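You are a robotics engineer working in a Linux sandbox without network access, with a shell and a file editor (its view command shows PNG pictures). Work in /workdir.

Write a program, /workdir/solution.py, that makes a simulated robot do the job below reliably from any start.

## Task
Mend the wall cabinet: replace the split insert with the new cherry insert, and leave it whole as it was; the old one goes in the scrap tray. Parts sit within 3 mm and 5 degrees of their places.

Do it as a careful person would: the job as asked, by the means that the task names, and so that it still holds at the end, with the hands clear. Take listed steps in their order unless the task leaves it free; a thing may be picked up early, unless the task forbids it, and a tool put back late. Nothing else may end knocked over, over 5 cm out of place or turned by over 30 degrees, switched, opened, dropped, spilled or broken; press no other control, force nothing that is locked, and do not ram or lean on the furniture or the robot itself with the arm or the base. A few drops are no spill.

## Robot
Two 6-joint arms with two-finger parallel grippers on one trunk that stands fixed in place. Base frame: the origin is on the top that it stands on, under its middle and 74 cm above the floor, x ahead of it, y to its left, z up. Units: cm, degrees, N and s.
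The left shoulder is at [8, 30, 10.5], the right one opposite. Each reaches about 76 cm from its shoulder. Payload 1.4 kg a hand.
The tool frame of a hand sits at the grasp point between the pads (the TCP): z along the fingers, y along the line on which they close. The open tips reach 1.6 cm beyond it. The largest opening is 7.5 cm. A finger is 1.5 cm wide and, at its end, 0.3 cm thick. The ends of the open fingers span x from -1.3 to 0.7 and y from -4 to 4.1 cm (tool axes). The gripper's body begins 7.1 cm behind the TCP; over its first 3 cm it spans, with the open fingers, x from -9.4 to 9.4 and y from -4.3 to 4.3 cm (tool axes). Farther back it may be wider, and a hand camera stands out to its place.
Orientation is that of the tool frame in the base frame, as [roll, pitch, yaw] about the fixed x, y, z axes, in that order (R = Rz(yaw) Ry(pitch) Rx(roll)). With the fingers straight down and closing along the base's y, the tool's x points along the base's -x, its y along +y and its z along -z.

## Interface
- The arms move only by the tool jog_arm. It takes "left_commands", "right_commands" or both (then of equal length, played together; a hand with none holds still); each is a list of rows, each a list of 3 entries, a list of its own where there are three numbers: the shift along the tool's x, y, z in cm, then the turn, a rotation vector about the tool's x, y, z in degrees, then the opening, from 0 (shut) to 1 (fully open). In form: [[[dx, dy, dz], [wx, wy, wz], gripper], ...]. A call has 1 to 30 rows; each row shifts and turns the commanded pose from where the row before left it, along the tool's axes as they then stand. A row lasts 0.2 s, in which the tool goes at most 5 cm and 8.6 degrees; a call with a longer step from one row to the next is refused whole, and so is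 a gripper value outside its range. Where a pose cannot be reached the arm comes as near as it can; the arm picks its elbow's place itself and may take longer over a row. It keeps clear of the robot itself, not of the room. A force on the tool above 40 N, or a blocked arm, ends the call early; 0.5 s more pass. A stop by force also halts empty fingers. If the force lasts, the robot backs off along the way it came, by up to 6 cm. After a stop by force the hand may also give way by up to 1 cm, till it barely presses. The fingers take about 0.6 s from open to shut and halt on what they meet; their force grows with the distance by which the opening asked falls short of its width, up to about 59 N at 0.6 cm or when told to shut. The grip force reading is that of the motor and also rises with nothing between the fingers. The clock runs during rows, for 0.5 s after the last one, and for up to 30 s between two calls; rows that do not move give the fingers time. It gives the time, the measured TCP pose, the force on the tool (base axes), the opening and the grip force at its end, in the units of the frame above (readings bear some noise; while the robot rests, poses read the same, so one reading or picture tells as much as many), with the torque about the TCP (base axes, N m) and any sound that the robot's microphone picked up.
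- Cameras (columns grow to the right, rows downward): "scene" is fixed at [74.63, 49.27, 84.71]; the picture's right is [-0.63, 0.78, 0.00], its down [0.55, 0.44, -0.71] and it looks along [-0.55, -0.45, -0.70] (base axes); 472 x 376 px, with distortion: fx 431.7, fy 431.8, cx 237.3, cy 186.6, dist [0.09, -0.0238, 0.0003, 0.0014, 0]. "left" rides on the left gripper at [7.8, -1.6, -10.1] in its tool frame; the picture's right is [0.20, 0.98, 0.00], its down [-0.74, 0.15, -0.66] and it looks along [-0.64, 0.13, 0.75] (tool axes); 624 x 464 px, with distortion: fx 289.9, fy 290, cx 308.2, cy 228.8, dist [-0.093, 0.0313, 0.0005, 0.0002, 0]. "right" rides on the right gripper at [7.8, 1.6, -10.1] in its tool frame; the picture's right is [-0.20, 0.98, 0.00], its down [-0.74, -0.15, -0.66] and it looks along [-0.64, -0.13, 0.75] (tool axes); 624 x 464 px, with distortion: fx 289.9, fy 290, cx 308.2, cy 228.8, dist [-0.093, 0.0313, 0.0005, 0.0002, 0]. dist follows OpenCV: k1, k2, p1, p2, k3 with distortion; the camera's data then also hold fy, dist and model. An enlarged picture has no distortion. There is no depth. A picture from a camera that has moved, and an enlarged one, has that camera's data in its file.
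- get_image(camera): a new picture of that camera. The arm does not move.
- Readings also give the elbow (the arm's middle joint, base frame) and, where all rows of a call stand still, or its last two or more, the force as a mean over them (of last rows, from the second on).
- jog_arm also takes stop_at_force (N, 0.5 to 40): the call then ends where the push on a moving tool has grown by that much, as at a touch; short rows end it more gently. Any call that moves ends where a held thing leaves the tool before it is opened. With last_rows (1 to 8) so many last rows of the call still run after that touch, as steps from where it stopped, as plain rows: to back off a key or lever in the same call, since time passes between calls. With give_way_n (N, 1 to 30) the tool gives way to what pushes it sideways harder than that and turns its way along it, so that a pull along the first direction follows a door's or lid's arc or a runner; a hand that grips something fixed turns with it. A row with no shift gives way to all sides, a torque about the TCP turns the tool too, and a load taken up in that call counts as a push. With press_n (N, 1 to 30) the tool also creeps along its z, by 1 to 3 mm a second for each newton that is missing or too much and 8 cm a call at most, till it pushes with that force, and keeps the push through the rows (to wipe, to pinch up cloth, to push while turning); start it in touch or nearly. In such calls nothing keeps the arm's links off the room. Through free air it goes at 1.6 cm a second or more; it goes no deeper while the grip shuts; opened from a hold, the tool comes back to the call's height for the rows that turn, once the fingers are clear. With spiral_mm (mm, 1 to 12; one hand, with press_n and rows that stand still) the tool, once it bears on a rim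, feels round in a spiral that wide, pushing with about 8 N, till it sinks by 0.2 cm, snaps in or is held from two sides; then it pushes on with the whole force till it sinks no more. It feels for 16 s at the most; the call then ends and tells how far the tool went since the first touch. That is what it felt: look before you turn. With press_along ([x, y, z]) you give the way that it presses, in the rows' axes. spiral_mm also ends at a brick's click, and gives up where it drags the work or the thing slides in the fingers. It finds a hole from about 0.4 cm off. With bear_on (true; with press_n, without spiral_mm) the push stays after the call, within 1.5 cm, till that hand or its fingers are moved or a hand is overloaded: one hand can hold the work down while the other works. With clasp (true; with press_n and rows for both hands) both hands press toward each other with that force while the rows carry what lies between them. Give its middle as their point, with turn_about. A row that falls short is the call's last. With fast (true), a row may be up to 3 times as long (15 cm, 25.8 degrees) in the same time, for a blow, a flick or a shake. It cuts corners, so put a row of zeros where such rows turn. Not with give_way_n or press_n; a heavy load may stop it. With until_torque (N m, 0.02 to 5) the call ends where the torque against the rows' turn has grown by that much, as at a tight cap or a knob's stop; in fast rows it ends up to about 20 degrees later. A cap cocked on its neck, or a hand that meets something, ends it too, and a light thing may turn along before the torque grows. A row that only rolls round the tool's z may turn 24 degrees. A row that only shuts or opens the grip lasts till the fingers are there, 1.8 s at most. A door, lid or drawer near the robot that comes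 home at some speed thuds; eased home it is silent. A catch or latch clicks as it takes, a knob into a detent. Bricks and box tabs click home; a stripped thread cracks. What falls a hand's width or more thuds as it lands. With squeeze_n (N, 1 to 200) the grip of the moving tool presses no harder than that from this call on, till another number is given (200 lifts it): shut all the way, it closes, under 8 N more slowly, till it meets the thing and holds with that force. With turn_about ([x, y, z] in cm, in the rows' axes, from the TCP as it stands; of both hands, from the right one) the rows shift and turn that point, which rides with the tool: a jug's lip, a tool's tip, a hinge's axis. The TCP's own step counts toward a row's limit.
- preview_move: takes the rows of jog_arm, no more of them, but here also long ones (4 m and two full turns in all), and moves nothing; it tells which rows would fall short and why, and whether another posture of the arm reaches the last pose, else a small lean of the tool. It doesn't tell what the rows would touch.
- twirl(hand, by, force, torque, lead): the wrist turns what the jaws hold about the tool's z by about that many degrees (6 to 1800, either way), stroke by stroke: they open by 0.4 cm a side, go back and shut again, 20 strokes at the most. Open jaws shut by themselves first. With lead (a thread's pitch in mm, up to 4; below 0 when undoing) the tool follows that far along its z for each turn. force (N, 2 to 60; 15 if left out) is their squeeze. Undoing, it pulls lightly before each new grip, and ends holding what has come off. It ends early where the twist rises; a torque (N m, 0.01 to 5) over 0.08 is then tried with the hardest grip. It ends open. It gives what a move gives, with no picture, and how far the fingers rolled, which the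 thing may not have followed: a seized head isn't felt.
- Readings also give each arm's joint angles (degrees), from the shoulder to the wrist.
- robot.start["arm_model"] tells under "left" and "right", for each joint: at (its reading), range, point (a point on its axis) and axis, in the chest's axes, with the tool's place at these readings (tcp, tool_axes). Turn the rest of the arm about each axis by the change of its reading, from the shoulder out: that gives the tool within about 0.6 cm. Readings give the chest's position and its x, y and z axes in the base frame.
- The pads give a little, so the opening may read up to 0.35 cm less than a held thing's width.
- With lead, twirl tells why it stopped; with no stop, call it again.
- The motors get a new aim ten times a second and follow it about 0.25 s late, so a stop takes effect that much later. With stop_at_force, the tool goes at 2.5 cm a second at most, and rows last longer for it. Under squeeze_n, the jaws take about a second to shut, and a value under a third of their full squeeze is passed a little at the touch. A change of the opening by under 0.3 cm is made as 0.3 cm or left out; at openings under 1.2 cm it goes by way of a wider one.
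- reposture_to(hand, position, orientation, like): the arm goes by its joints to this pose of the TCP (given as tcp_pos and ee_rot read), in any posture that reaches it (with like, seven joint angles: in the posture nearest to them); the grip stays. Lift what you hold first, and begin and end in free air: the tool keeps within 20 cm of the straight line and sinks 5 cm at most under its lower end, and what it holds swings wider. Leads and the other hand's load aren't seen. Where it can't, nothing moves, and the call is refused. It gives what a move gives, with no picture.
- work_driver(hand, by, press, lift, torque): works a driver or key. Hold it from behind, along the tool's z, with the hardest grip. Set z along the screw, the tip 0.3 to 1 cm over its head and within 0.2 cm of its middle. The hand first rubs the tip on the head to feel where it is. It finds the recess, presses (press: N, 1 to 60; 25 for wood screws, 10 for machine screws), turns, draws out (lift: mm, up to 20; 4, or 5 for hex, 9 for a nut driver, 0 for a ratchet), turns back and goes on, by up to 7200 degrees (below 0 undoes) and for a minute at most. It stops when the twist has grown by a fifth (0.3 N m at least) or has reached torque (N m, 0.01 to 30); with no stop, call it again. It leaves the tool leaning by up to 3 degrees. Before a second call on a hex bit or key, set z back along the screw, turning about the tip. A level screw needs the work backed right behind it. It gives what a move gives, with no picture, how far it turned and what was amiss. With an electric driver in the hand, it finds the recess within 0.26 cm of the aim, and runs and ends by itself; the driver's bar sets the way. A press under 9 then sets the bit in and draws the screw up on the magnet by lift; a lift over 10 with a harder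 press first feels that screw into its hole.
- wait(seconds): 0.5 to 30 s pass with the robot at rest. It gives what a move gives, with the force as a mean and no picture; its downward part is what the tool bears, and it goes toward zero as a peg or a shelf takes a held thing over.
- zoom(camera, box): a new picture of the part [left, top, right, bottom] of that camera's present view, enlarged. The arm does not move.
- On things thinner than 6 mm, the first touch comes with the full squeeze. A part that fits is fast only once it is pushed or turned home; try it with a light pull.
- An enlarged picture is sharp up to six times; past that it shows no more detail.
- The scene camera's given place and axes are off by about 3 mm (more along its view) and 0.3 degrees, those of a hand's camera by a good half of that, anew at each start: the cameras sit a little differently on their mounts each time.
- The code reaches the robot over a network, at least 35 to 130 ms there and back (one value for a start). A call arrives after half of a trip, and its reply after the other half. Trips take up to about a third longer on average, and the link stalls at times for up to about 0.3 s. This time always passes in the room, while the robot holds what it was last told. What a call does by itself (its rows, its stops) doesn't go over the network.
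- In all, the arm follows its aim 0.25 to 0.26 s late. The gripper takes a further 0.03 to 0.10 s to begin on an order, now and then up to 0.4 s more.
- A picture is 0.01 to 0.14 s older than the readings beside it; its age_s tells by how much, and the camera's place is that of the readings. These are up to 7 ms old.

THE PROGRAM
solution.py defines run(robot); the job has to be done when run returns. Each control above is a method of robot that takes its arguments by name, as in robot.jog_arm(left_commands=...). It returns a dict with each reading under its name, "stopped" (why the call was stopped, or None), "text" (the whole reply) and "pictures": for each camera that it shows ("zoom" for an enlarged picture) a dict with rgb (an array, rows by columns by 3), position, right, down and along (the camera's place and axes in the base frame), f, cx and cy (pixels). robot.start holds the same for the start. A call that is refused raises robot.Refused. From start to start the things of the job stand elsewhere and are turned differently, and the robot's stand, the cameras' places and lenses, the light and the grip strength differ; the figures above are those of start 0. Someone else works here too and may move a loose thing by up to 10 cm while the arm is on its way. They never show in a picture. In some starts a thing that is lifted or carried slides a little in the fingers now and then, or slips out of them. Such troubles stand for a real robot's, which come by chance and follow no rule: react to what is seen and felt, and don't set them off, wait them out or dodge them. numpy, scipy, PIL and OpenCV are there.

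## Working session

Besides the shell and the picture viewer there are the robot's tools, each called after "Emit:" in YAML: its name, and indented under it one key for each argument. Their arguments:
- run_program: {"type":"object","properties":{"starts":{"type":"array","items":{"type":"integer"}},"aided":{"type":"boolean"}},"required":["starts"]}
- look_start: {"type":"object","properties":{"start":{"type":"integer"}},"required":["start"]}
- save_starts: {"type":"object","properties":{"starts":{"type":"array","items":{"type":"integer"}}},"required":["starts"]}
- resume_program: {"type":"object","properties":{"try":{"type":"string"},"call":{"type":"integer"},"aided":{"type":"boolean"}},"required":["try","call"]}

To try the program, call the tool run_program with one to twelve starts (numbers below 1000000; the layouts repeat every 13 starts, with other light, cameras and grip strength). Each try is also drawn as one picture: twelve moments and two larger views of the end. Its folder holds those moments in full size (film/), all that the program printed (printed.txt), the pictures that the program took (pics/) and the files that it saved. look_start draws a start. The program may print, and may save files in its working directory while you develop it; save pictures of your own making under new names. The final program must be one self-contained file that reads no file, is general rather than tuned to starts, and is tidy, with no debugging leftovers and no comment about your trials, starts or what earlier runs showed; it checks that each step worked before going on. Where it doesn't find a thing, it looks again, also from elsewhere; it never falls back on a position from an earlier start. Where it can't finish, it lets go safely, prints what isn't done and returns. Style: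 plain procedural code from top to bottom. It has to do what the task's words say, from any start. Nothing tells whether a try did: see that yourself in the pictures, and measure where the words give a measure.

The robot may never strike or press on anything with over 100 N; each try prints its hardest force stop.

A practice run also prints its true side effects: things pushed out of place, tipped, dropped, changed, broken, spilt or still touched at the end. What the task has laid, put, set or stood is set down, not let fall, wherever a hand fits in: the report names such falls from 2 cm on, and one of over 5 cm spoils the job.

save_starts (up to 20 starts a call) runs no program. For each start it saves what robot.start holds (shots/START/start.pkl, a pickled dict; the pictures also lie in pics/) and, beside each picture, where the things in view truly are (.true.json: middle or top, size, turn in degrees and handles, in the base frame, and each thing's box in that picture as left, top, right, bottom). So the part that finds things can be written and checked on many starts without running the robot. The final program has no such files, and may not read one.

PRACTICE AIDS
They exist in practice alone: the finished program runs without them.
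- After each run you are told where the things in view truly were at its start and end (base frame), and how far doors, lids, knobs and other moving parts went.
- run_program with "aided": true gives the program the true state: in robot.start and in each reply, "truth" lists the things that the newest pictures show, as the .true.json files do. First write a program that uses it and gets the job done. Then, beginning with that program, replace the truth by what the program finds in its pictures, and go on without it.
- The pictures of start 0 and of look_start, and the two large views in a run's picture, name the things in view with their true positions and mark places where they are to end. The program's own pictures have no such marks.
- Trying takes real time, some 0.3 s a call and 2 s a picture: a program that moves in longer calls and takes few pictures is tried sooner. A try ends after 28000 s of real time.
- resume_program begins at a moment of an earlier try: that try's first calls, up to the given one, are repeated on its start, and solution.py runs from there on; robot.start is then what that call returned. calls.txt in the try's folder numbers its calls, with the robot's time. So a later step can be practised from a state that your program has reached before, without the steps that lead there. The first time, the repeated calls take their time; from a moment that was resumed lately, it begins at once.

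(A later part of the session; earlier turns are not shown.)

Emit:
run_program:
  starts: [500,501,502,503,504,505,506,507,508,509,510,511]

```text
start 500: the program ran to its end; ended at 605 s after 338 calls; force stops 0; side effects: none; picture: runs/033_start500/film.png
truly, at the start (base frame, cm): wall cabinet carcass middle [17.8, -7.3, 10.7], turned 104.0 degrees; long rail middle [22.3, -6.2, 2.2], turned 104.0 degrees; long rail middle [22.3, -6.2, 19.6], turned 104.0 degrees; tenoned rail middle [22.3, -6.2, 10.9], turned 104.0 degrees; long stile middle [25.6, -18.9, 10.9], turned -76.0 degrees; short muntin middle [22.3, -6.2, 6.6], turned 104.0 degrees; long stile middle [19.0, 6.6, 10.9], turned 104.0 degrees; short muntin middle [22.3, -6.2, 15.2], turned 104.0 degrees; cherry insert middle [23.9, -12.5, 6.5], turned 104.0 degrees; cherry insert middle [20.6, 0.2, 6.5], turned 104.0 degrees; cherry insert middle [23.9, -12.5, 15.1], turned 104.0 degrees; cherry insert middle [29.0, 22.2, 3.7], turned 90.0 degrees; cabinet top board middle [17.8, -7.3, 22.4], turned 104.0 degrees; split insert middle [20.6, 0.2, 15.1], turned 104.0 degrees; scrap tray top [21.7, 36.5, 0.4], turned 90.0 degrees; scrap tray middle [21.7, 36.5, 1.1], turned 90.0 degrees
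truly, at the end (base frame, cm): wall cabinet carcass middle [17.8, -7.4, 10.7], turned 105.0 degrees; long rail middle [22.3, -6.2, 2.2], turned 105.0 degrees; long rail middle [22.3, -6.2, 19.6], turned 104.0 degrees; tenoned rail middle [22.3, -6.2, 10.9], turned 104.0 degrees; long stile middle [25.6, -19.0, 10.9], turned -74.0 degrees; short muntin middle [22.3, -6.2, 6.6], turned 105.0 degrees; long stile middle [19.0, 6.5, 10.9], turned 104.0 degrees; short muntin middle [22.3, -6.3, 15.2], turned 104.0 degrees; cherry insert middle [23.9, -12.6, 6.5], turned 105.0 degrees; cherry insert middle [20.6, 0.1, 6.5], turned 105.0 degrees; cherry insert middle [23.9, -12.6, 15.1], turned 104.0 degrees; cherry insert middle [20.7, 0.0, 15.1], turned 104.0 degrees; cabinet top board middle [17.8, -7.4, 22.4], turned 105.0 degrees; split insert middle [22.2, 36.1, 0.6], turned 174.0 degrees; scrap tray top [21.7, 36.5, 0.4], turned 90.0 degrees; scrap tray middle [21.7, 36.5, 1.1], turned 90.0 degrees
The cabinet is mended.

start 501: the program ran to its end; ended at 672 s after 365 calls; force stops 0; side effects: none; picture: runs/033_start501/film.png
truly, at the start (base frame, cm): wall cabinet carcass middle [16.4, 2.3, 10.7], turned 73.0 degrees; long rail middle [20.8, 1.0, 2.2], turned 73.0 degrees; long rail middle [20.8, 1.0, 19.6], turned 73.0 degrees; tenoned rail middle [20.8, 1.0, 10.9], turned 73.0 degrees; long stile middle [16.9, -11.7, 10.9], turned -107.0 degrees; short muntin middle [20.8, 1.0, 6.6], turned 73.0 degrees; long stile middle [24.6, 13.6, 10.9], turned 73.0 degrees; short muntin middle [20.8, 1.0, 15.2], turned 73.0 degrees; cherry insert middle [18.8, -5.3, 6.5], turned 73.0 degrees; cherry insert middle [22.7, 7.2, 6.5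], turned 73.0 degrees; cherry insert middle [18.8, -5.3, 15.1], turned 73.0 degrees; cherry insert middle [34.0, 27.2, 3.7], turned 90.0 degrees; cabinet top board middle [16.4, 2.3, 22.4], turned 73.0 degrees; split insert middle [22.7, 7.2, 15.1], turned 73.0 degrees; scrap tray top [26.7, 41.5, 0.4], turned 90.0 degrees; scrap tray middle [26.7, 41.5, 1.1], turned 90.0 degrees
truly, at the end (base frame, cm): wall cabinet carcass middle [16.3, 1.9, 10.7], turned 73.0 degrees; long rail middle [20.7, 0.6, 2.2], turned 73.0 degrees; long rail middle [20.7, 0.6, 19.6], turned 73.0 degrees; tenoned rail middle [20.7, 0.6, 10.9], turned 73.0 degrees; long stile middle [16.8, -12.0, 10.9], turned -107.0 degrees; short muntin middle [20.7, 0.6, 6.6], turned 72.0 degrees; long stile middle [24.7, 13.2, 10.9], turned 71.0 degrees; short muntin middle [20.7, 0.6, 15.2], turned 72.0 degrees; cherry insert middle [18.7, -5.7, 6.5], turned 73.0 degrees; cherry insert middle [22.6, 6.8, 6.5], turned 73.0 degrees; cherry insert middle [18.7, -5.7, 15.1], turned 73.0 degrees; cherry insert middle [22.6, 6.8, 15.1], turned 73.0 degrees; cabinet top board middle [16.4, 1.9, 22.4], turned 73.0 degrees; split insert middle [26.6, 40.6, 0.6], turned 180.0 degrees; scrap tray top [26.7, 41.6, 0.4], turned 90.0 degrees; scrap tray middle [26.7, 41.6, 1.1], turned 90.0 degrees
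The cabinet is mended.

start 502: the program ran to its end; ended at 676 s after 380 calls; force stops 0; side effects: none; picture: runs/033_start502/film.png
truly, at the start (base frame, cm): wall cabinet carcass middle [17.7, -0.5, 10.7], turned 67.0 degrees; long rail middle [21.9, -2.3, 2.2], turned 67.0 degrees; long rail middle [21.9, -2.3, 19.6], turned 67.0 degrees; tenoned rail middle [21.9, -2.3, 10.9], turned 67.0 degrees; short muntin middle [21.9, -2.3, 6.6], turned 67.0 degrees; long stile middle [27.1, 9.8, 10.9], turned 67.0 degrees; short muntin middle [21.9, -2.3, 15.2], turned 67.0 degrees; cherry insert middle [19.3, -8.3, 6.5], turned 67.0 degrees; cherry insert middle [24.5, 3.7, 6.5], turned 67.0 degrees; cherry insert middle [19.3, -8.3, 15.1], turned 67.0 degrees; cherry insert middle [34.0, 27.2, 3.7], turned 90.0 degrees; cabinet top board middle [17.7, -0.5, 22.4], turned 67.0 degrees; split insert middle [24.5, 3.7, 15.1], turned 67.0 degrees; scrap tray top [26.7, 41.5, 0.4], turned 90.0 degrees; scrap tray middle [26.7, 41.5, 1.1], turned 90.0 degrees; cotton rag middle [62.0, -68.5, 14.3], its own corners [[74.4, -55.6, 14.1], [50.3, -55.8, 14.2], [49.8, -81.3, 14.1], [74.5, -81.4, 14.2]], 96% lying open
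truly, at the end (base frame, cm): wall cabinet carcass middle [17.6, -0.8, 10.7], turned 66.0 degrees; long rail middle [21.8, -2.6, 2.2], turned 66.0 degrees; long rail middle [21.8, -2.6, 19.6], turned 66.0 degrees; tenoned rail middle [21.8, -2.6, 10.9], turned 66.0 degrees; long stile middle [16.5, -14.7, 10.9], turned -113.0 degrees; short muntin middle [21.8, -2.6, 6.6], turned 66.0 degrees; long stile middle [27.1, 9.4, 10.9], turned 65.0 degrees; short muntin middle [21.8, -2.6, 15.2], turned 66.0 degrees; cherry insert middle [19.1, -8.6, 6.5], turned 66.0 degrees; cherry insert middle [24.4, 3.3, 6.5], turned 66.0 degrees; cherry insert middle [19.1, -8.6, 15.1], turned 66.0 degrees; cherry insert middle [24.4, 3.3, 15.1], turned 66.0 degrees; cabinet top board middle [17.6, -0.8, 22.4], turned 66.0 degrees; split insert middle [26.7, 40.9, 0.6], turned 179.0 degrees; scrap tray top [26.8, 41.9, 0.4], turned 89.0 degrees; scrap tray middle [26.8, 41.9, 1.1], turned 89.0 degrees
The cabinet is mended.

start 503: the program ran to its end; ended at 632 s after 349 calls; force stops 0; side effects: none; picture: runs/033_start503/film.png
truly, at the start (base frame, cm): wall cabinet carcass middle [17.5, -2.2, 10.7], turned 107.0 degrees; long rail middle [21.9, -0.8, 2.2], turned 107.0 degrees; long rail middle [21.9, -0.8, 19.6], turned 107.0 degrees; tenoned rail middle [21.9, -0.8, 10.9], turned 107.0 degrees; long stile middle [25.7, -13.5, 10.9], turned -73.0 degrees; short muntin middle [21.9, -0.8, 6.6], turned 107.0 degrees; long stile middle [18.0, 11.8, 10.9], turned 107.0 degrees; short muntin middle [21.9, -0.8, 15.2], turned 107.0 degrees; cherry insert middle [23.8, -7.1, 6.5], turned 107.0 degrees; cherry insert middle [19.9, 5.4, 6.5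], turned 107.0 degrees; cherry insert middle [23.8, -7.1, 15.1], turned 107.0 degrees; cherry insert middle [34.0, 27.2, 3.7], turned 90.0 degrees; cabinet top board middle [17.5, -2.2, 22.4], turned 107.0 degrees; split insert middle [19.9, 5.4, 15.1], turned 107.0 degrees; scrap tray top [26.7, 41.5, 0.4], turned 90.0 degrees; scrap tray middle [26.7, 41.5, 1.1], turned 90.0 degrees
truly, at the end (base frame, cm): wall cabinet carcass middle [17.5, -2.2, 10.7], turned 107.0 degrees; long rail middle [21.9, -0.9, 2.2], turned 107.0 degrees; long rail middle [21.9, -0.9, 19.6], turned 107.0 degrees; tenoned rail middle [21.9, -0.9, 10.9], turned 107.0 degrees; long stile middle [25.7, -13.5, 10.9], turned -73.0 degrees; short muntin middle [21.9, -0.9, 6.6], turned 107.0 degrees; long stile middle [18.1, 11.7, 10.9], turned 107.0 degrees; short muntin middle [21.9, -0.9, 15.2], turned 107.0 degrees; cherry insert middle [23.8, -7.1, 6.5], turned 107.0 degrees; cherry insert middle [20.0, 5.4, 6.5], turned 107.0 degrees; cherry insert middle [23.8, -7.2, 15.1], turned 107.0 degrees; cherry insert middle [20.0, 5.4, 15.1], turned 107.0 degrees; cabinet top board middle [17.4, -2.2, 22.4], turned 107.0 degrees; split insert middle [26.7, 40.8, 0.6], turned 180.0 degrees; scrap tray top [26.6, 41.8, 0.4], turned 90.0 degrees; scrap tray middle [26.6, 41.8, 1.1], turned 90.0 degrees
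The cabinet is mended.

start 504: the program ran to its end; ended at 696 s after 365 calls; force stops 0; side effects: none; picture: runs/033_start504/film.png
truly, at the start (base frame, cm): wall cabinet carcass middle [15.9, -4.3, 10.7], turned 91.0 degrees; long rail middle [20.5, -4.2, 2.2], turned 91.0 degrees; long rail middle [20.5, -4.2, 19.6], turned 91.0 degrees; tenoned rail middle [20.5, -4.2, 10.9], turned 91.0 degrees; long stile middle [20.7, -17.4, 10.9], turned -89.0 degrees; short muntin middle [20.5, -4.2, 6.6], turned 91.0 degrees; long stile middle [20.2, 9.0, 10.9], turned 91.0 degrees; short muntin middle [20.5, -4.2, 15.2], turned 91.0 degrees; cherry insert middle [20.6, -10.7, 6.5], turned 91.0 degrees; cherry insert middle [20.3, 2.4, 6.5], turned 91.0 degrees; cherry insert middle [20.6, -10.7, 15.1], turned 91.0 degrees; cherry insert middle [29.0, 27.2, 3.7], turned 90.0 degrees; cabinet top board middle [15.9, -4.3, 22.4], turned 91.0 degrees; split insert middle [20.3, 2.4, 15.1], turned 91.0 degrees; scrap tray top [21.7, 41.5, 0.4], turned 90.0 degrees; scrap tray middle [21.7, 41.5, 1.1], turned 90.0 degrees
truly, at the end (base frame, cm): wall cabinet carcass middle [15.9, -4.3, 10.7], turned 91.0 degrees; long rail middle [20.5, -4.3, 2.2], turned 91.0 degrees; long rail middle [20.5, -4.3, 19.6], turned 91.0 degrees; tenoned rail middle [20.5, -4.3, 10.9], turned 91.0 degrees; long stile middle [20.8, -17.5, 10.9], turned -89.0 degrees; short muntin middle [20.5, -4.3, 6.6], turned 91.0 degrees; long stile middle [20.2, 8.9, 10.9], turned 89.0 degrees; short muntin middle [20.4, -4.3, 15.2], turned 91.0 degrees; cherry insert middle [20.6, -10.8, 6.5], turned 91.0 degrees; cherry insert middle [20.3, 2.3, 6.5], turned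 91.0 degrees; cherry insert middle [20.6, -10.9, 15.1], turned 91.0 degrees; cherry insert middle [20.3, 2.2, 15.1], turned 91.0 degrees; cabinet top board middle [15.9, -4.4, 22.4], turned 91.0 degrees; split insert middle [21.7, 40.5, 0.6], turned 180.0 degrees; scrap tray top [21.7, 41.5, 0.4], turned 90.0 degrees; scrap tray middle [21.7, 41.5, 1.1], turned 90.0 degrees
The cabinet is mended.

start 505: the program ran to its end; ended at 656 s after 362 calls; force stops 0; side effects: none; picture: runs/033_start505/film.png
truly, at the start (base frame, cm): wall cabinet carcass middle [15.8, 2.7, 10.7], turned 79.0 degrees; long rail middle [20.3, 1.8, 2.2], turned 79.0 degrees; long rail middle [20.3, 1.8, 19.6], turned 79.0 degrees; tenoned rail middle [20.3, 1.8, 10.9], turned 79.0 degrees; long stile middle [17.7, -11.1, 10.9], turned -101.0 degrees; long stile middle [22.9, 14.8, 10.9], turned 79.0 degrees; short muntin middle [20.3, 1.8, 15.2], turned 79.0 degrees; cherry insert middle [19.0, -4.6, 6.5], turned 79.0 degrees; cherry insert middle [21.6, 8.2, 6.5], turned 79.0 degrees; cherry insert middle [19.0, -4.6, 15.1], turned 79.0 degrees; cherry insert middle [34.0, 27.2, 3.7], turned 90.0 degrees; cabinet top board middle [15.8, 2.7, 22.4], turned 79.0 degrees; split insert middle [21.6, 8.2, 15.1], turned 79.0 degrees; scrap tray top [26.7, 41.5, 0.4], turned 90.0 degrees; scrap tray middle [26.7, 41.5, 1.1], turned 90.0 degrees; cotton rag middle [62.0, -68.5, 14.3], its own corners [[74.4, -55.6, 14.1], [50.3, -55.8, 14.2], [49.8, -81.3, 14.1], [74.5, -81.4, 14.2]], 96% lying open
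truly, at the end (base frame, cm): wall cabinet carcass middle [15.8, 2.5, 10.7], turned 78.0 degrees; long rail middle [20.3, 1.6, 2.2], turned 78.0 degrees; long rail middle [20.3, 1.6, 19.6], turned 78.0 degrees; tenoned rail middle [20.3, 1.6, 10.9], turned 79.0 degrees; long stile middle [17.7, -11.3, 10.9], turned -102.0 degrees; short muntin middle [20.3, 1.6, 6.6], turned 78.0 degrees; long stile middle [23.0, 14.6, 10.9], turned 77.0 degrees; short muntin middle [20.3, 1.6, 15.2], turned 79.0 degrees; cherry insert middle [19.0, -4.8, 6.5], turned 79.0 degrees; cherry insert middle [21.6, 8.0, 6.5], turned 79.0 degrees; cherry insert middle [19.0, -4.8, 15.1], turned 79.0 degrees; cherry insert middle [21.6, 8.0, 15.1], turned 79.0 degrees; cabinet top board middle [15.8, 2.6, 22.4], turned 78.0 degrees; split insert middle [26.7, 40.5, 0.6], turned 180.0 degrees; scrap tray top [26.7, 41.5, 0.4], turned 90.0 degrees; scrap tray middle [26.7, 41.5, 1.1], turned 90.0 degrees
The cabinet is mended.

start 506: the program ran to its end; ended at 732 s after 423 calls; force stops 0; side effects: none; picture: runs/033_start506/film.png
truly, at the start (base frame, cm): wall cabinet carcass middle [18.3, -3.2, 10.7], turned 88.0 degrees; long rail middle [22.9, -3.3, 2.2], turned 88.0 degrees; long rail middle [22.9, -3.3, 19.6], turned 88.0 degrees; tenoned rail middle [22.9, -3.3, 10.9], turned 88.0 degrees; long stile middle [22.5, -16.5, 10.9], turned -92.0 degrees; short muntin middle [22.9, -3.3, 6.6], turned 88.0 degrees; long stile middle [23.3, 9.9, 10.9], turned 88.0 degrees; short muntin middle [22.9, -3.3, 15.2], turned 88.0 degrees; cherry insert middle [22.7, -9.9, 6.5], turned 88.0 degrees; cherry insert middle [23.1, 3.2, 6.5], turned 88.0 degrees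; cherry insert middle [22.7, -9.9, 15.1], turned 88.0 degrees; cherry insert middle [29.0, 22.2, 3.7], turned 90.0 degrees; cabinet top board middle [18.3, -3.2, 22.4], turned 88.0 degrees; split insert middle [23.1, 3.2, 15.1], turned 88.0 degrees; scrap tray top [21.7, 36.5, 0.4], turned 90.0 degrees; scrap tray middle [21.7, 36.5, 1.1], turned 90.0 degrees
truly, at the end (base frame, cm): wall cabinet carcass middle [18.4, -3.4, 10.7], turned 88.0 degrees; long rail middle [23.0, -3.5, 2.2], turned 88.0 degrees; long rail middle [23.0, -3.5, 19.6], turned 88.0 degrees; tenoned rail middle [23.0, -3.5, 10.9], turned 88.0 degrees; long stile middle [22.5, -16.7, 10.9], turned -92.0 degrees; short muntin middle [23.0, -3.5, 6.6], turned 88.0 degrees; long stile middle [23.4, 9.7, 10.9], turned 87.0 degrees; short muntin middle [23.0, -3.5, 15.2], turned 88.0 degrees; cherry insert middle [22.7, -10.1, 6.5], turned 88.0 degrees; cherry insert middle [23.2, 3.0, 6.5], turned 88.0 degrees; cherry insert middle [22.8, -10.1, 15.1], turned 88.0 degrees; cherry insert middle [23.2, 2.9, 15.1], turned 88.0 degrees; cabinet top board middle [18.4, -3.3, 22.4], turned 88.0 degrees; split insert middle [22.7, 36.2, 0.6], turned 174.0 degrees; scrap tray top [21.7, 36.7, 0.4], turned 90.0 degrees; scrap tray middle [21.7, 36.7, 1.1], turned 90.0 degrees
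Trying again: the board is not where it was.
Trying again: the rail has caught on the way in.
The cabinet is mended.

start 507: the program ran to its end; ended at 692 s after 360 calls; force stops 0; side effects: none; picture: runs/033_start507/film.png
truly, at the start (base frame, cm): wall cabinet carcass middle [18.6, -2.9, 10.7], turned 97.0 degrees; long rail middle [23.2, -2.4, 2.2], turned 97.0 degrees; tenoned rail middle [23.2, -2.4, 10.9], turned 97.0 degrees; long stile middle [24.8, -15.5, 10.9], turned -83.0 degrees; short muntin middle [23.2, -2.4, 6.6], turned 97.0 degrees; long stile middle [21.6, 10.7, 10.9], turned 97.0 degrees; short muntin middle [23.2, -2.4, 15.2], turned 97.0 degrees; cherry insert middle [24.0, -8.9, 6.5], turned 97.0 degrees; cherry insert middle [22.4, 4.1, 6.5], turned 97.0 degrees; cherry insert middle [24.0, -8.9, 15.1], turned 97.0 degrees; cherry insert middle [29.0, 22.2, 3.7], turned 90.0 degrees; cabinet top board middle [18.6, -2.9, 22.4], turned 97.0 degrees; split insert middle [22.4, 4.1, 15.1], turned 97.0 degrees; scrap tray top [21.7, 36.5, 0.4], turned 90.0 degrees; scrap tray middle [21.7, 36.5, 1.1], turned 90.0 degrees; duster middle [15.0, 63.9, 1.9], its own corners [[3.6, 60.3, 0.1], [13.1, 63.7, 0.1], [24.8, 75.0, 0.1], [16.6, 56.1, 0.1]], 27% lying open
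truly, at the end (base frame, cm): wall cabinet carcass middle [18.6, -3.0, 10.7], turned 97.0 degrees; long rail middle [23.2, -2.4, 2.2], turned 97.0 degrees; long rail middle [23.2, -2.4, 19.6], turned 97.0 degrees; tenoned rail middle [23.2, -2.4, 10.9], turned 97.0 degrees; long stile middle [24.8, -15.5, 10.9], turned -83.0 degrees; short muntin middle [23.2, -2.4, 6.6], turned 97.0 degrees; long stile middle [21.6, 10.7, 10.9], turned 97.0 degrees; short muntin middle [23.2, -2.4, 15.2], turned 96.0 degrees; cherry insert middle [24.0, -8.9, 6.5], turned 97.0 degrees; cherry insert middle [22.4, 4.1, 6.5], turned 97.0 degrees; cherry insert middle [23.9, -8.9, 15.1], turned 97.0 degrees; cherry insert middle [22.4, 4.0, 15.1], turned 97.0 degrees; cabinet top board middle [18.6, -3.0, 22.4], turned 97.0 degrees; split insert middle [22.8, 36.0, 0.6], turned 176.0 degrees; scrap tray top [21.7, 36.7, 0.4], turned 90.0 degrees; scrap tray middle [21.7, 36.7, 1.1], turned 90.0 degrees
The cabinet is mended.

start 508: the program ran to its end; ended at 721 s after 348 calls; force stops 0; side effects: none; picture: runs/033_start508/film.png
truly, at the start (base frame, cm): wall cabinet carcass middle [16.2, -1.0, 10.7], turned 83.0 degrees; long rail middle [20.8, -1.6, 2.2], turned 83.0 degrees; long rail middle [20.8, -1.6, 19.6], turned 83.0 degrees; tenoned rail middle [20.8, -1.6, 10.9], turned 83.0 degrees; long stile middle [19.2, -14.7, 10.9], turned -97.0 degrees; short muntin middle [20.8, -1.6, 6.6], turned 83.0 degrees; long stile middle [22.4, 11.5, 10.9], turned 83.0 degrees; short muntin middle [20.8, -1.6, 15.2], turned 83.0 degrees; cherry insert middle [20.0, -8.1, 6.5], turned 83.0 degrees; cherry insert middle [21.6, 4.9, 6.5], turned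 83.0 degrees; cherry insert middle [20.0, -8.1, 15.1], turned 83.0 degrees; cherry insert middle [29.0, 27.2, 3.7], turned 90.0 degrees; cabinet top board middle [16.2, -1.0, 22.4], turned 83.0 degrees; split insert middle [21.6, 4.9, 15.1], turned 83.0 degrees; scrap tray top [21.7, 41.5, 0.4], turned 90.0 degrees; scrap tray middle [21.7, 41.5, 1.1], turned 90.0 degrees
truly, at the end (base frame, cm): wall cabinet carcass middle [16.2, -1.1, 10.7], turned 83.0 degrees; long rail middle [20.8, -1.7, 2.2], turned 83.0 degrees; long rail middle [20.8, -1.7, 19.6], turned 83.0 degrees; tenoned rail middle [20.8, -1.7, 10.9], turned 83.0 degrees; long stile middle [19.2, -14.8, 10.9], turned -97.0 degrees; short muntin middle [20.8, -1.7, 6.6], turned 83.0 degrees; long stile middle [22.4, 11.4, 10.9], turned 82.0 degrees; short muntin middle [20.7, -1.7, 15.2], turned 83.0 degrees; cherry insert middle [20.0, -8.2, 6.5], turned 83.0 degrees; cherry insert middle [21.5, 4.8, 6.5], turned 83.0 degrees; cherry insert middle [20.0, -8.2, 15.1], turned 83.0 degrees; cherry insert middle [21.5, 4.7, 15.1], turned 83.0 degrees; cabinet top board middle [16.2, -1.2, 22.4], turned 83.0 degrees; split insert middle [22.2, 41.4, 0.6], turned 175.0 degrees; scrap tray top [21.8, 41.9, 0.4], turned 90.0 degrees; scrap tray middle [21.8, 41.9, 1.1], turned 90.0 degrees
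The cabinet is mended.

start 509: the program ran to its end; ended at 725 s after 400 calls; force stops 0; side effects: none; picture: runs/033_start509/film.png
truly, at the start (base frame, cm): wall cabinet carcass middle [20.1, -3.5, 10.7], turned 92.0 degrees; long rail middle [24.7, -3.4, 2.2], turned 92.0 degrees; tenoned rail middle [24.7, -3.4, 10.9], turned 92.0 degrees; long stile middle [25.1, -16.6, 10.9], turned -88.0 degrees; short muntin middle [24.7, -3.4, 6.6], turned 92.0 degrees; long stile middle [24.3, 9.8, 10.9], turned 92.0 degrees; short muntin middle [24.7, -3.4, 15.2], turned 92.0 degrees; cherry insert middle [24.9, -9.9, 6.5], turned 92.0 degrees; cherry insert middle [24.5, 3.2, 6.5], turned 92.0 degrees; cherry insert middle [24.9, -9.9, 15.1], turned 92.0 degrees; cherry insert middle [29.0, 22.2, 3.7], turned 90.0 degrees; cabinet top board middle [20.1, -3.5, 22.4], turned 92.0 degrees; split insert middle [24.5, 3.2, 15.1], turned 92.0 degrees; scrap tray top [21.7, 36.5, 0.4], turned 90.0 degrees; scrap tray middle [21.7, 36.5, 1.1], turned 90.0 degrees; duster middle [15.0, 63.9, 1.9], its own corners [[3.6, 60.3, 0.1], [13.1, 63.7, 0.1], [24.8, 75.0, 0.1], [16.6, 56.1, 0.1]], 27% lying open
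truly, at the end (base frame, cm): wall cabinet carcass middle [20.1, -3.6, 10.7], turned 92.0 degrees; long rail middle [24.7, -3.5, 2.2], turned 92.0 degrees; long rail middle [24.7, -3.5, 19.6], turned 92.0 degrees; tenoned rail middle [24.7, -3.5, 10.9], turned 92.0 degrees; long stile middle [25.0, -16.7, 10.9], turned -88.0 degrees; short muntin middle [24.7, -3.5, 6.6], turned 92.0 degrees; long stile middle [24.3, 9.7, 10.9], turned 92.0 degrees; short muntin middle [24.7, -3.5, 15.2], turned 92.0 degrees; cherry insert middle [24.9, -10.0, 6.5], turned 92.0 degrees; cherry insert middle [24.5, 3.0, 6.5], turned 92.0 degrees; cherry insert middle [24.8, -10.1, 15.1], turned 92.0 degrees; cherry insert middle [24.5, 3.0, 15.1], turned 92.0 degrees; cabinet top board middle [20.0, -3.7, 22.4], turned 92.0 degrees; split insert middle [22.6, 36.4, 0.6], turned 173.0 degrees; scrap tray top [21.8, 36.8, 0.4], turned 89.0 degrees; scrap tray middle [21.8, 36.8, 1.1], turned 89.0 degrees
Trying again: the new insert did not go in.
The cabinet is mended.

start 510: the program ran to its end; ended at 646 s after 360 calls; force stops 0; side effects: none; picture: runs/033_start510/film.png
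truly, at the start (base frame, cm): wall cabinet carcass middle [17.7, -3.8, 10.7], turned 81.0 degrees; long rail middle [22.2, -4.5, 2.2], turned 81.0 degrees; long rail middle [22.2, -4.5, 19.6], turned 81.0 degrees; tenoned rail middle [22.2, -4.5, 10.9], turned 81.0 degrees; long stile middle [20.2, -17.6, 10.9], turned -99.0 degrees; short muntin middle [22.2, -4.5, 6.6], turned 81.0 degrees; long stile middle [24.2, 8.5, 10.9], turned 81.0 degrees; short muntin middle [22.2, -4.5, 15.2], turned 81.0 degrees; cherry insert middle [21.2, -11.0, 6.5], turned 81.0 degrees; cherry insert middle [23.2, 2.0, 6.5], turned 81.0 degrees; cherry insert middle [21.2, -11.0, 15.1], turned 81.0 degrees; cherry insert middle [29.0, 27.2, 3.7], turned 90.0 degrees; cabinet top board middle [17.7, -3.8, 22.4], turned 81.0 degrees; split insert middle [23.2, 2.0, 15.1], turned 81.0 degrees; scrap tray top [21.7, 41.5, 0.4], turned 90.0 degrees; scrap tray middle [21.7, 41.5, 1.1], turned 90.0 degrees
truly, at the end (base frame, cm): wall cabinet carcass middle [17.7, -4.0, 10.7], turned 81.0 degrees; long rail middle [22.2, -4.7, 2.2], turned 81.0 degrees; long rail middle [22.2, -4.6, 19.6], turned 81.0 degrees; tenoned rail middle [22.2, -4.7, 10.9], turned 81.0 degrees; long stile middle [20.2, -17.7, 10.9], turned -97.0 degrees; short muntin middle [22.2, -4.7, 6.6], turned 81.0 degrees; long stile middle [24.3, 8.4, 10.9], turned 80.0 degrees; short muntin middle [22.2, -4.7, 15.2], turned 81.0 degrees; cherry insert middle [21.2, -11.1, 6.5], turned 81.0 degrees; cherry insert middle [23.2, 1.8, 6.5], turned 81.0 degrees; cherry insert middle [21.2, -11.1, 15.1], turned 81.0 degrees; cherry insert middle [23.2, 1.7, 15.1], turned 81.0 degrees; cabinet top board middle [17.7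, -4.0, 22.4], turned 81.0 degrees; split insert middle [22.0, 41.4, 0.6], turned 174.0 degrees; scrap tray top [21.8, 41.8, 0.4], turned 90.0 degrees; scrap tray middle [21.8, 41.8, 1.1], turned 90.0 degrees
The cabinet is mended.

start 511: the program ran to its end; ended at 715 s after 384 calls; force stops 0; side effects: none; picture: runs/033_start511/film.png
truly, at the start (base frame, cm): wall cabinet carcass middle [17.6, -2.0, 10.7], turned 86.0 degrees; long rail middle [22.2, -2.4, 2.2], turned 86.0 degrees; long rail middle [22.2, -2.4, 19.6], turned 86.0 degrees; tenoned rail middle [22.2, -2.4, 10.9], turned 86.0 degrees; long stile middle [21.3, -15.5, 10.9], turned -94.0 degrees; short muntin middle [22.2, -2.4, 6.6], turned 86.0 degrees; long stile middle [23.1, 10.8, 10.9], turned 86.0 degrees; short muntin middle [22.2, -2.4, 15.2], turned 86.0 degrees; cherry insert middle [21.7, -8.9, 6.5], turned 86.0 degrees; cherry insert middle [22.7, 4.2, 6.5], turned 86.0 degrees; cherry insert middle [21.7, -8.9, 15.1], turned 86.0 degrees; cherry insert middle [34.0, 27.2, 3.7], turned 90.0 degrees; cabinet top board middle [17.6, -2.0, 22.4], turned 86.0 degrees; split insert middle [22.7, 4.2, 15.1], turned 86.0 degrees; scrap tray top [26.7, 41.5, 0.4], turned 90.0 degrees; scrap tray middle [26.7, 41.5, 1.1], turned 90.0 degrees
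truly, at the end (base frame, cm): wall cabinet carcass middle [17.6, -2.4, 10.7], turned 86.0 degrees; long rail middle [22.2, -2.7, 2.2], turned 86.0 degrees; long rail middle [22.2, -2.7, 19.6], turned 86.0 degrees; tenoned rail middle [22.2, -2.7, 10.9], turned 86.0 degrees; long stile middle [21.2, -15.9, 10.9], turned -94.0 degrees; short muntin middle [22.2, -2.7, 6.6], turned 86.0 degrees; long stile middle [23.2, 10.4, 10.9], turned 86.0 degrees; short muntin middle [22.2, -2.8, 15.2], turned 86.0 degrees; cherry insert middle [21.7, -9.3, 6.5], turned 86.0 degrees; cherry insert middle [22.7, 3.7, 6.5], turned 86.0 degrees; cherry insert middle [21.7, -9.3, 15.1], turned 86.0 degrees; cherry insert middle [22.7, 3.7, 15.1], turned 86.0 degrees; cabinet top board middle [17.6, -2.4, 22.4], turned 86.0 degrees; split insert middle [26.7, 40.7, 0.6], turned 180.0 degrees; scrap tray top [26.7, 41.7, 0.4], turned 90.0 degrees; scrap tray middle [26.7, 41.7, 1.1], turned 90.0 degrees
The cabinet is mended.
```

View /workdir/runs/033_start506/film.png

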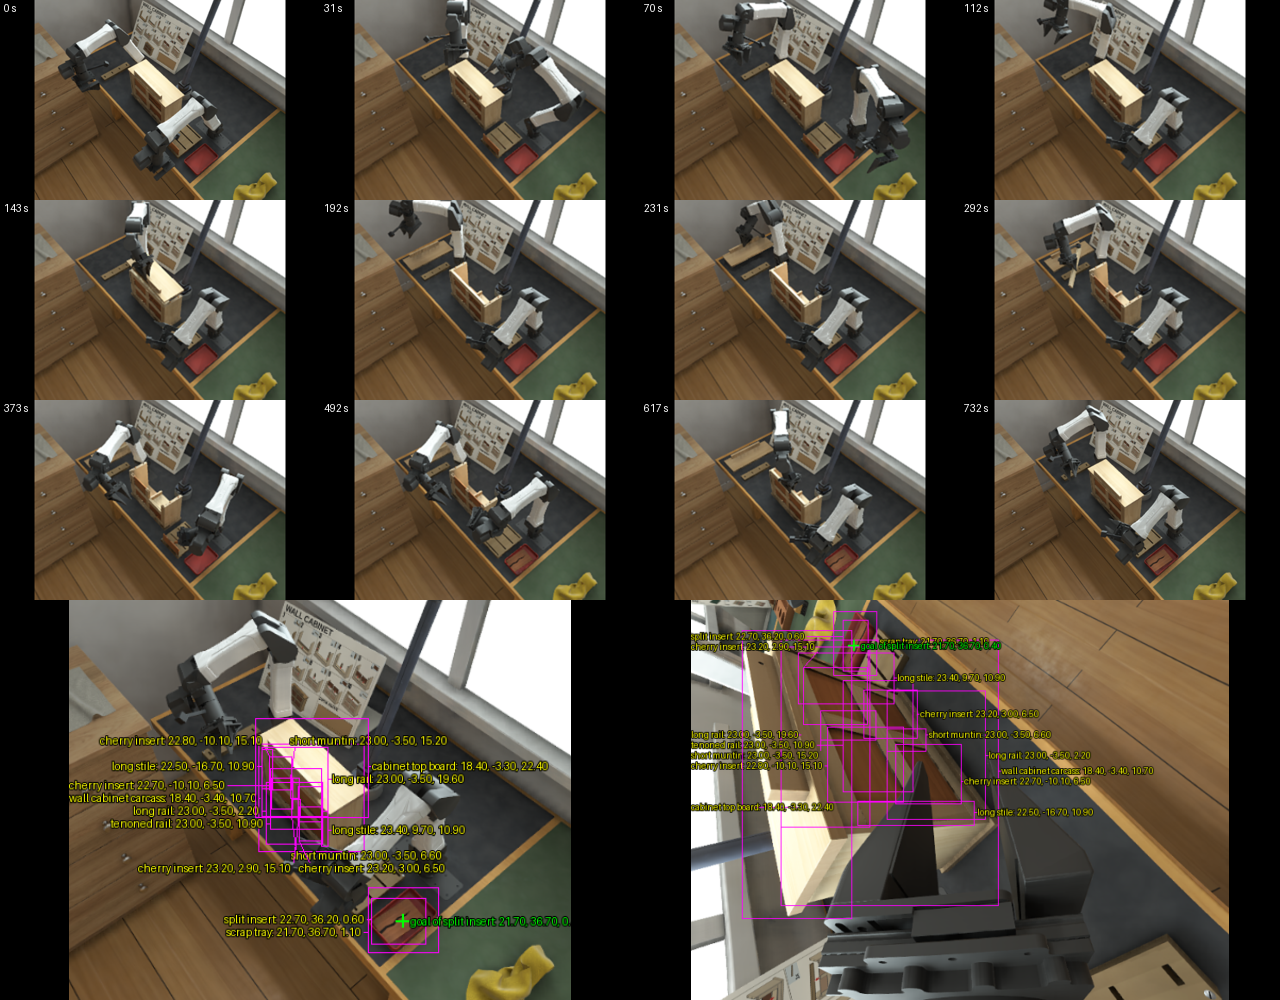

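View /workdir/runs/033_start509/film.png

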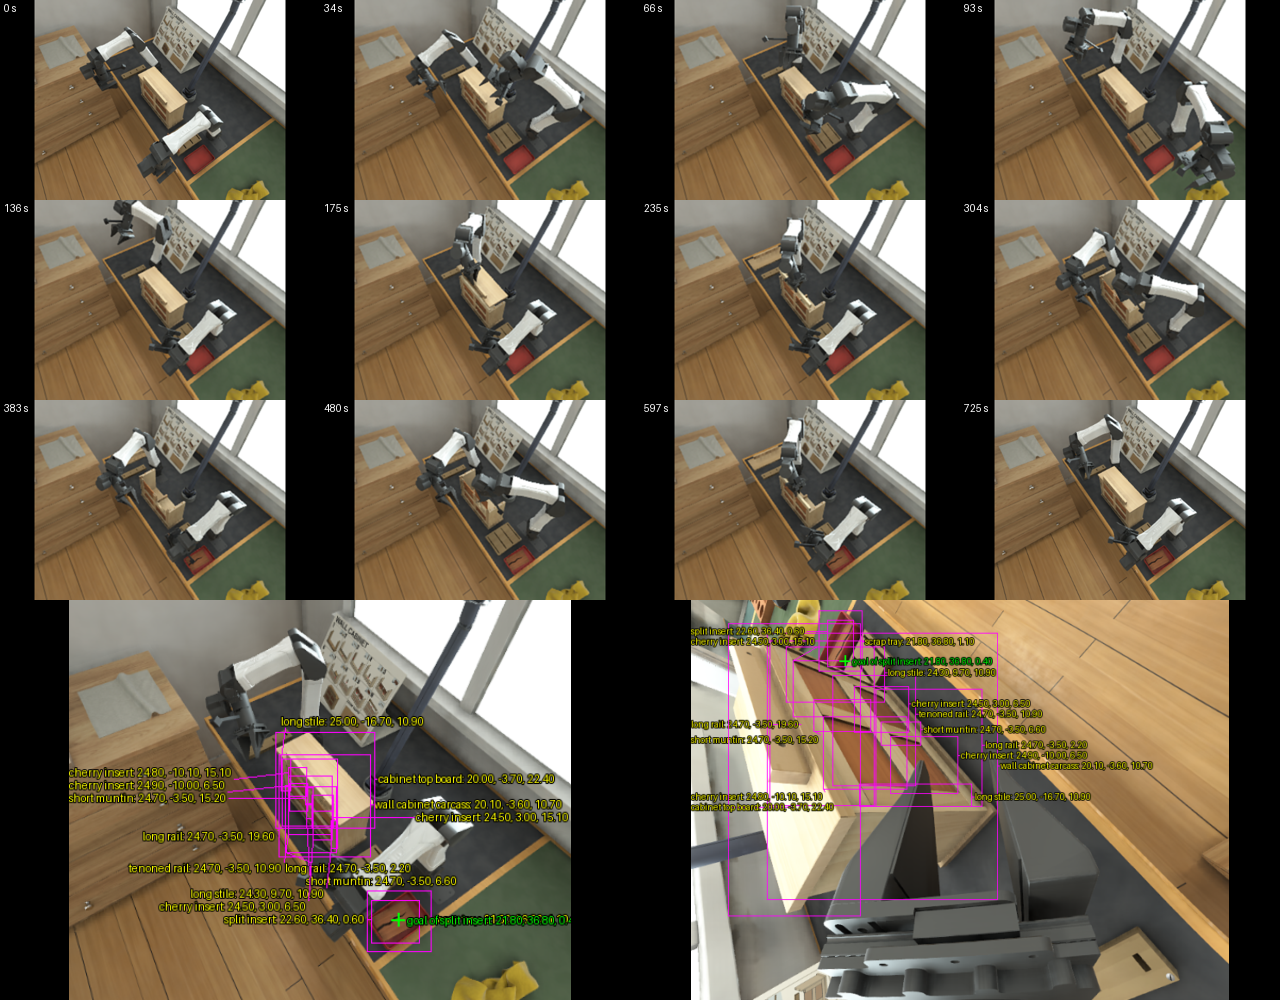

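```bash
cd /workdir && ls runs/033_start506 runs/033_start506/film; cat runs/033_start506/printed.txt; sed -n 1,140p runs/033_start506/calls.txt | cut -c1-170
```

```text
runs/033_start506:
calls.txt
film
film.png
pics
printed.txt
solution.py

runs/033_start506/film:
00_0s.png
01_31s.png
02_70s.png
03_112s.png
04_143s.png
05_192s.png
06_231s.png
07_292s.png
08_373s.png
09_492s.png
10_617s.png
11_732s.png
Trying again: the board is not where it was.
Trying again: the rail has caught on the way in.
The cabinet is mended.
1 0.1 s get_image
2 0.1 s zoom
3 10.2 s jog_arm
4 12.5 s jog_arm
5 19.6 s jog_arm
6 23.6 s jog_arm
7 23.7 s get_image
8 23.8 s get_image
9 23.8 s zoom
10 30.8 s jog_arm
11 34.4 s jog_arm
12 34.5 s get_image
13 34.6 s get_image
14 34.6 s zoom
15 45.1 s jog_arm
16 51.7 s jog_arm
17 56.2 s jog_arm
18 63.4 s jog_arm
19 69.9 s jog_arm
20 75.7 s jog_arm
21 75.8 s get_image
22 75.8 s get_image
23 75.9 s get_image
24 100.5 s jog_arm
25 100.6 s get_image
26 100.7 s zoom
27 111.8 s jog_arm
28 113.2 s jog_arm
29 119.9 s jog_arm
30 126.6 s jog_arm
31 127.4 s jog_arm
32 128.3 s jog_arm
33 129.3 s jog_arm
34 129.4 s get_image
35 129.5 s get_image
36 129.5 s zoom
37 135.2 s jog_arm
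38 136.2 s jog_arm
39 137.2 s jog_arm
40 138.1 s jog_arm
41 139.3 s jog_arm
42 140.7 s jog_arm
43 141.6 s jog_arm
44 143.4 s jog_arm
45 143.5 s get_image
46 143.6 s get_image
47 143.6 s zoom
48 150.9 s jog_arm
49 161.4 s jog_arm
50 167.9 s jog_arm
51 168.9 s jog_arm
52 170.5 s wait
53 171.7 s jog_arm
54 172.8 s jog_arm
55 180.1 s jog_arm
56 186.7 s jog_arm
57 191.7 s jog_arm
58 191.8 s get_image
59 191.9 s get_image
60 192.0 s zoom
61 200.5 s jog_arm
62 207.2 s jog_arm
63 213.8 s jog_arm
64 219.2 s jog_arm
65 220.2 s jog_arm
66 220.2 s get_image
67 220.3 s zoom
68 222.8 s jog_arm
69 223.7 s jog_arm
70 224.7 s jog_arm
71 225.7 s jog_arm
72 226.9 s jog_arm
73 228.3 s jog_arm
74 229.2 s jog_arm
75 231.0 s jog_arm
76 231.1 s get_image
77 231.2 s zoom
78 234.4 s jog_arm
79 236.1 s jog_arm
80 237.1 s jog_arm
81 237.1 s get_image
82 237.2 s zoom
83 241.7 s jog_arm
84 243.5 s jog_arm
85 244.7 s jog_arm
86 245.8 s jog_arm
87 247.4 s jog_arm
88 247.5 s get_image
89 247.6 s zoom
90 250.1 s jog_arm
91 256.9 s jog_arm
92 263.2 s jog_arm
93 264.2 s jog_arm
94 264.2 s get_image
95 264.3 s get_image
96 264.4 s zoom
97 269.4 s jog_arm
98 270.4 s jog_arm
99 271.5 s jog_arm
100 272.7 s jog_arm
101 273.7 s jog_arm
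102 275.4 s jog_arm
103 275.5 s get_image
104 275.6 s get_image
105 275.7 s zoom
106 291.5 s jog_arm
107 297.7 s jog_arm
108 298.6 s jog_arm
109 298.7 s get_image
110 298.8 s zoom
111 301.0 s get_image
112 301.1 s zoom
113 304.6 s jog_arm
114 305.7 s jog_arm
115 306.9 s jog_arm
116 308.1 s jog_arm
117 309.2 s jog_arm
118 310.8 s jog_arm
119 310.9 s get_image
120 310.9 s zoom
121 319.9 s jog_arm
122 326.5 s jog_arm
123 330.1 s jog_arm
124 332.0 s jog_arm
125 338.7 s jog_arm
126 345.2 s jog_arm
127 346.2 s jog_arm
128 347.1 s jog_arm
129 347.2 s get_image
130 347.3 s get_image
131 347.4 s zoom
132 352.4 s jog_arm
133 353.5 s jog_arm
134 354.9 s jog_arm
135 357.5 s jog_arm
136 357.5 s get_image
137 357.6 s get_image
138 357.7 s zoom
139 372.9 s jog_arm
140 376.4 s jog_arm
```

```bash
cd /workdir && python - <<'E'
import glob, numpy as np
from PIL import Image, ImageDraw
ims=[]
for s in range(500,512):
    f=sorted(glob.glob(f'runs/033_start{s}/film/*.png'))[-1]
    im=Image.open(f).convert('RGB'); W,H=im.size
    im=im.crop((int(W*.2),int(H*.15),int(W*.85),int(H*.98))).resize((420,428),Image.LANCZOS)
    ImageDraw.Draw(im).text((4,4),str(s),fill=(255,255,0)); ims.append(np.array(im))
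Image.fromarray(np.vstack([np.hstack(ims[i:i+4]) for i in (0,4,8)])).save('v/ends033.png')
E
ls runs/033_start506/pics | sed -n 1,40p | tr '\n' ' '; grep -c wait runs/033_start5*/calls.txt; cmp solution.py runs/033_start506/solution.py && echo same
```

```text
000_left.json 000_left.png 000_right.json 000_right.png 000_scene.json 000_scene.png 001_scene.json 001_scene.png 002_zoom.json 002_zoom.png 009_left.json 009_left.png 010_right.json 010_right.png 011_zoom.json 011_zoom.png 015_left.json 015_left.png 016_right.json 016_right.png 017_zoom.json 017_zoom.png 029_left.json 029_left.png 030_right.json 030_right.png 031_scene.json 031_scene.png 034_left.json 034_left.png 035_zoom.json 035_zoom.png 046_right.json 046_right.png 047_left.json 047_left.png 048_zoom.json 048_zoom.png 059_right.json 059_right.png runs/033_start500/calls.txt:0
runs/033_start501/calls.txt:0
runs/033_start502/calls.txt:0
runs/033_start503/calls.txt:0
runs/033_start504/calls.txt:0
runs/033_start505/calls.txt:0
runs/033_start506/calls.txt:1
runs/033_start507/calls.txt:0
runs/033_start508/calls.txt:0
runs/033_start509/calls.txt:0
runs/033_start510/calls.txt:0
runs/033_start511/calls.txt:0
same
```

View /workdir/v/ends033.png

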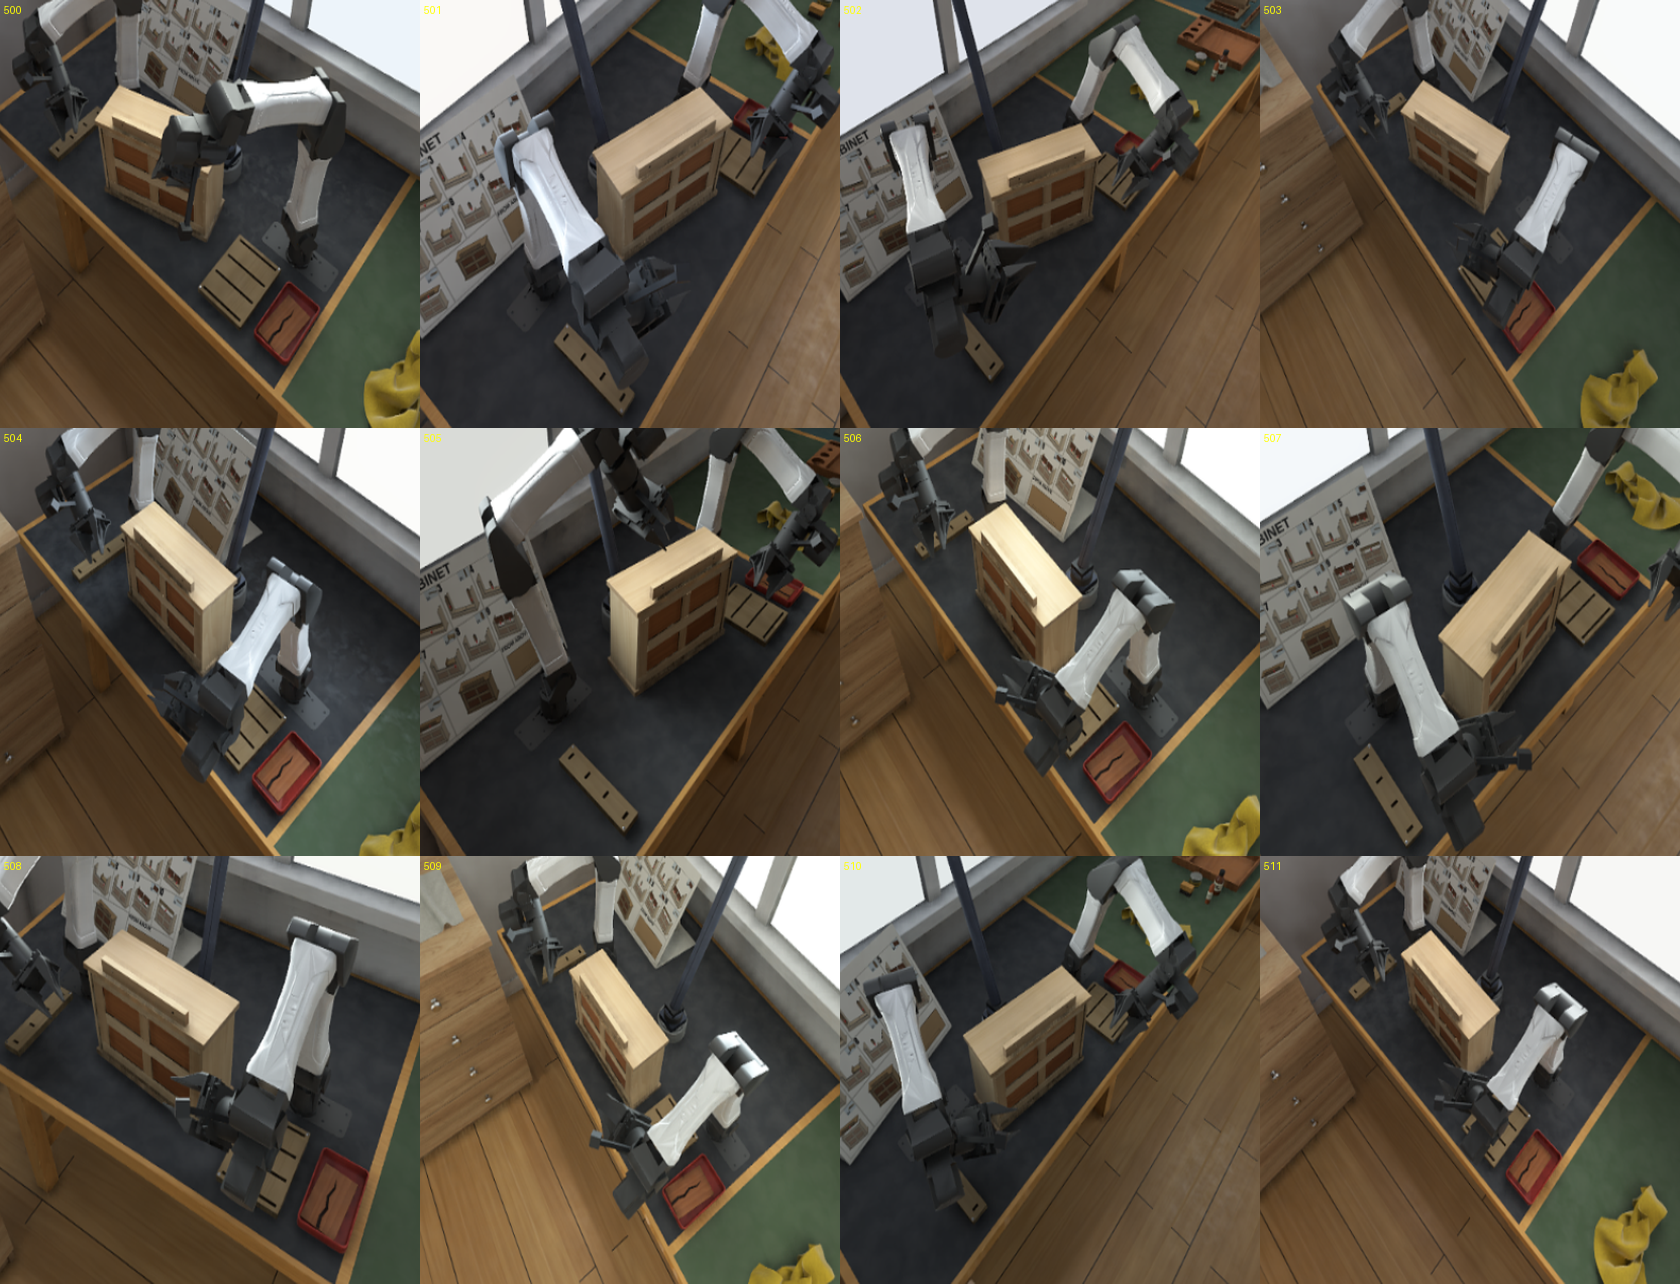

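View /workdir/runs/033_start506/film/05_192s.png

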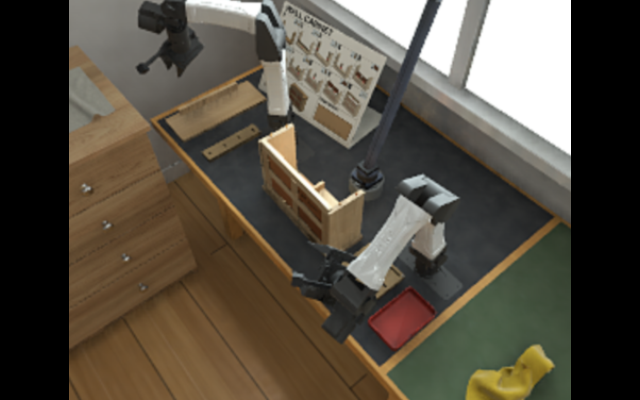

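```bash
cd /workdir && grep -n -E '^\s*#|  # ' solution.py | cut -c1-150 | head -60; grep -n "print(" solution.py; sed -n '/^def run/,$p' solution.py; md5sum solution.py final_033.py
```

```text
38:# ---------------------------------------------------------------- poses
108:# ---------------------------------------------------------------- arm model
190:# How large the errors in bent() may be: the joints' zeros, the foot, the hand, the upper arm and the forearm.
239:# ---------------------------------------------------------------- moving
568:# ---------------------------------------------------------------- seeing
828:# ---------------------------------------------------------------- the things and where they are
834:# The carcass's frame lies on the table under its middle: x toward the panelled side, y along it, z up.
859:# The woods' colours, as logarithms of red over green and of green over blue.
861:# How far a thing may lie from where it is noted: shifts along its own axes, then turns about them.
1092:# ---------------------------------------------------------------- finding
1356:# ---------------------------------------------------------------- handling
1359:# For each kind of part: where the fingers may pinch it (x, choices of y and of z), its thickness there, the lift that
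1360:# frees it, the stations at which it is lined up over its seat (y, z, roll, tolerance), the heights to which it is then
1361:# lowered straight, and the height from which its joints take it by themselves.
1707:# ---------------------------------------------------------------- mishaps
1884:# ---------------------------------------------------------------- the job
1860:            print("Trying again: %s." % setback)
1962:            print("Trying again: %s." % setback)
1974:            print("Stopped: %s. Not done: %s." % (trouble, "; ".join(title for title, _ in STEPS[number:])))
1976:    print("The cabinet is mended.")
def run(robot):
    w = begin(robot)
    for number, (_, step) in enumerate(STEPS):
        try:
            perform(w, step)
        except (Trouble, ValueError, IndexError) as trouble:
            for hand in HANDS:
                let_go(w, hand)
            print("Stopped: %s. Not done: %s." % (trouble, "; ".join(title for title, _ in STEPS[number:])))
            return
    print("The cabinet is mended.")
bbd7f4b31183008db1095e945f13504b  solution.py
bbd7f4b31183008db1095e945f13504b  final_033.py
```

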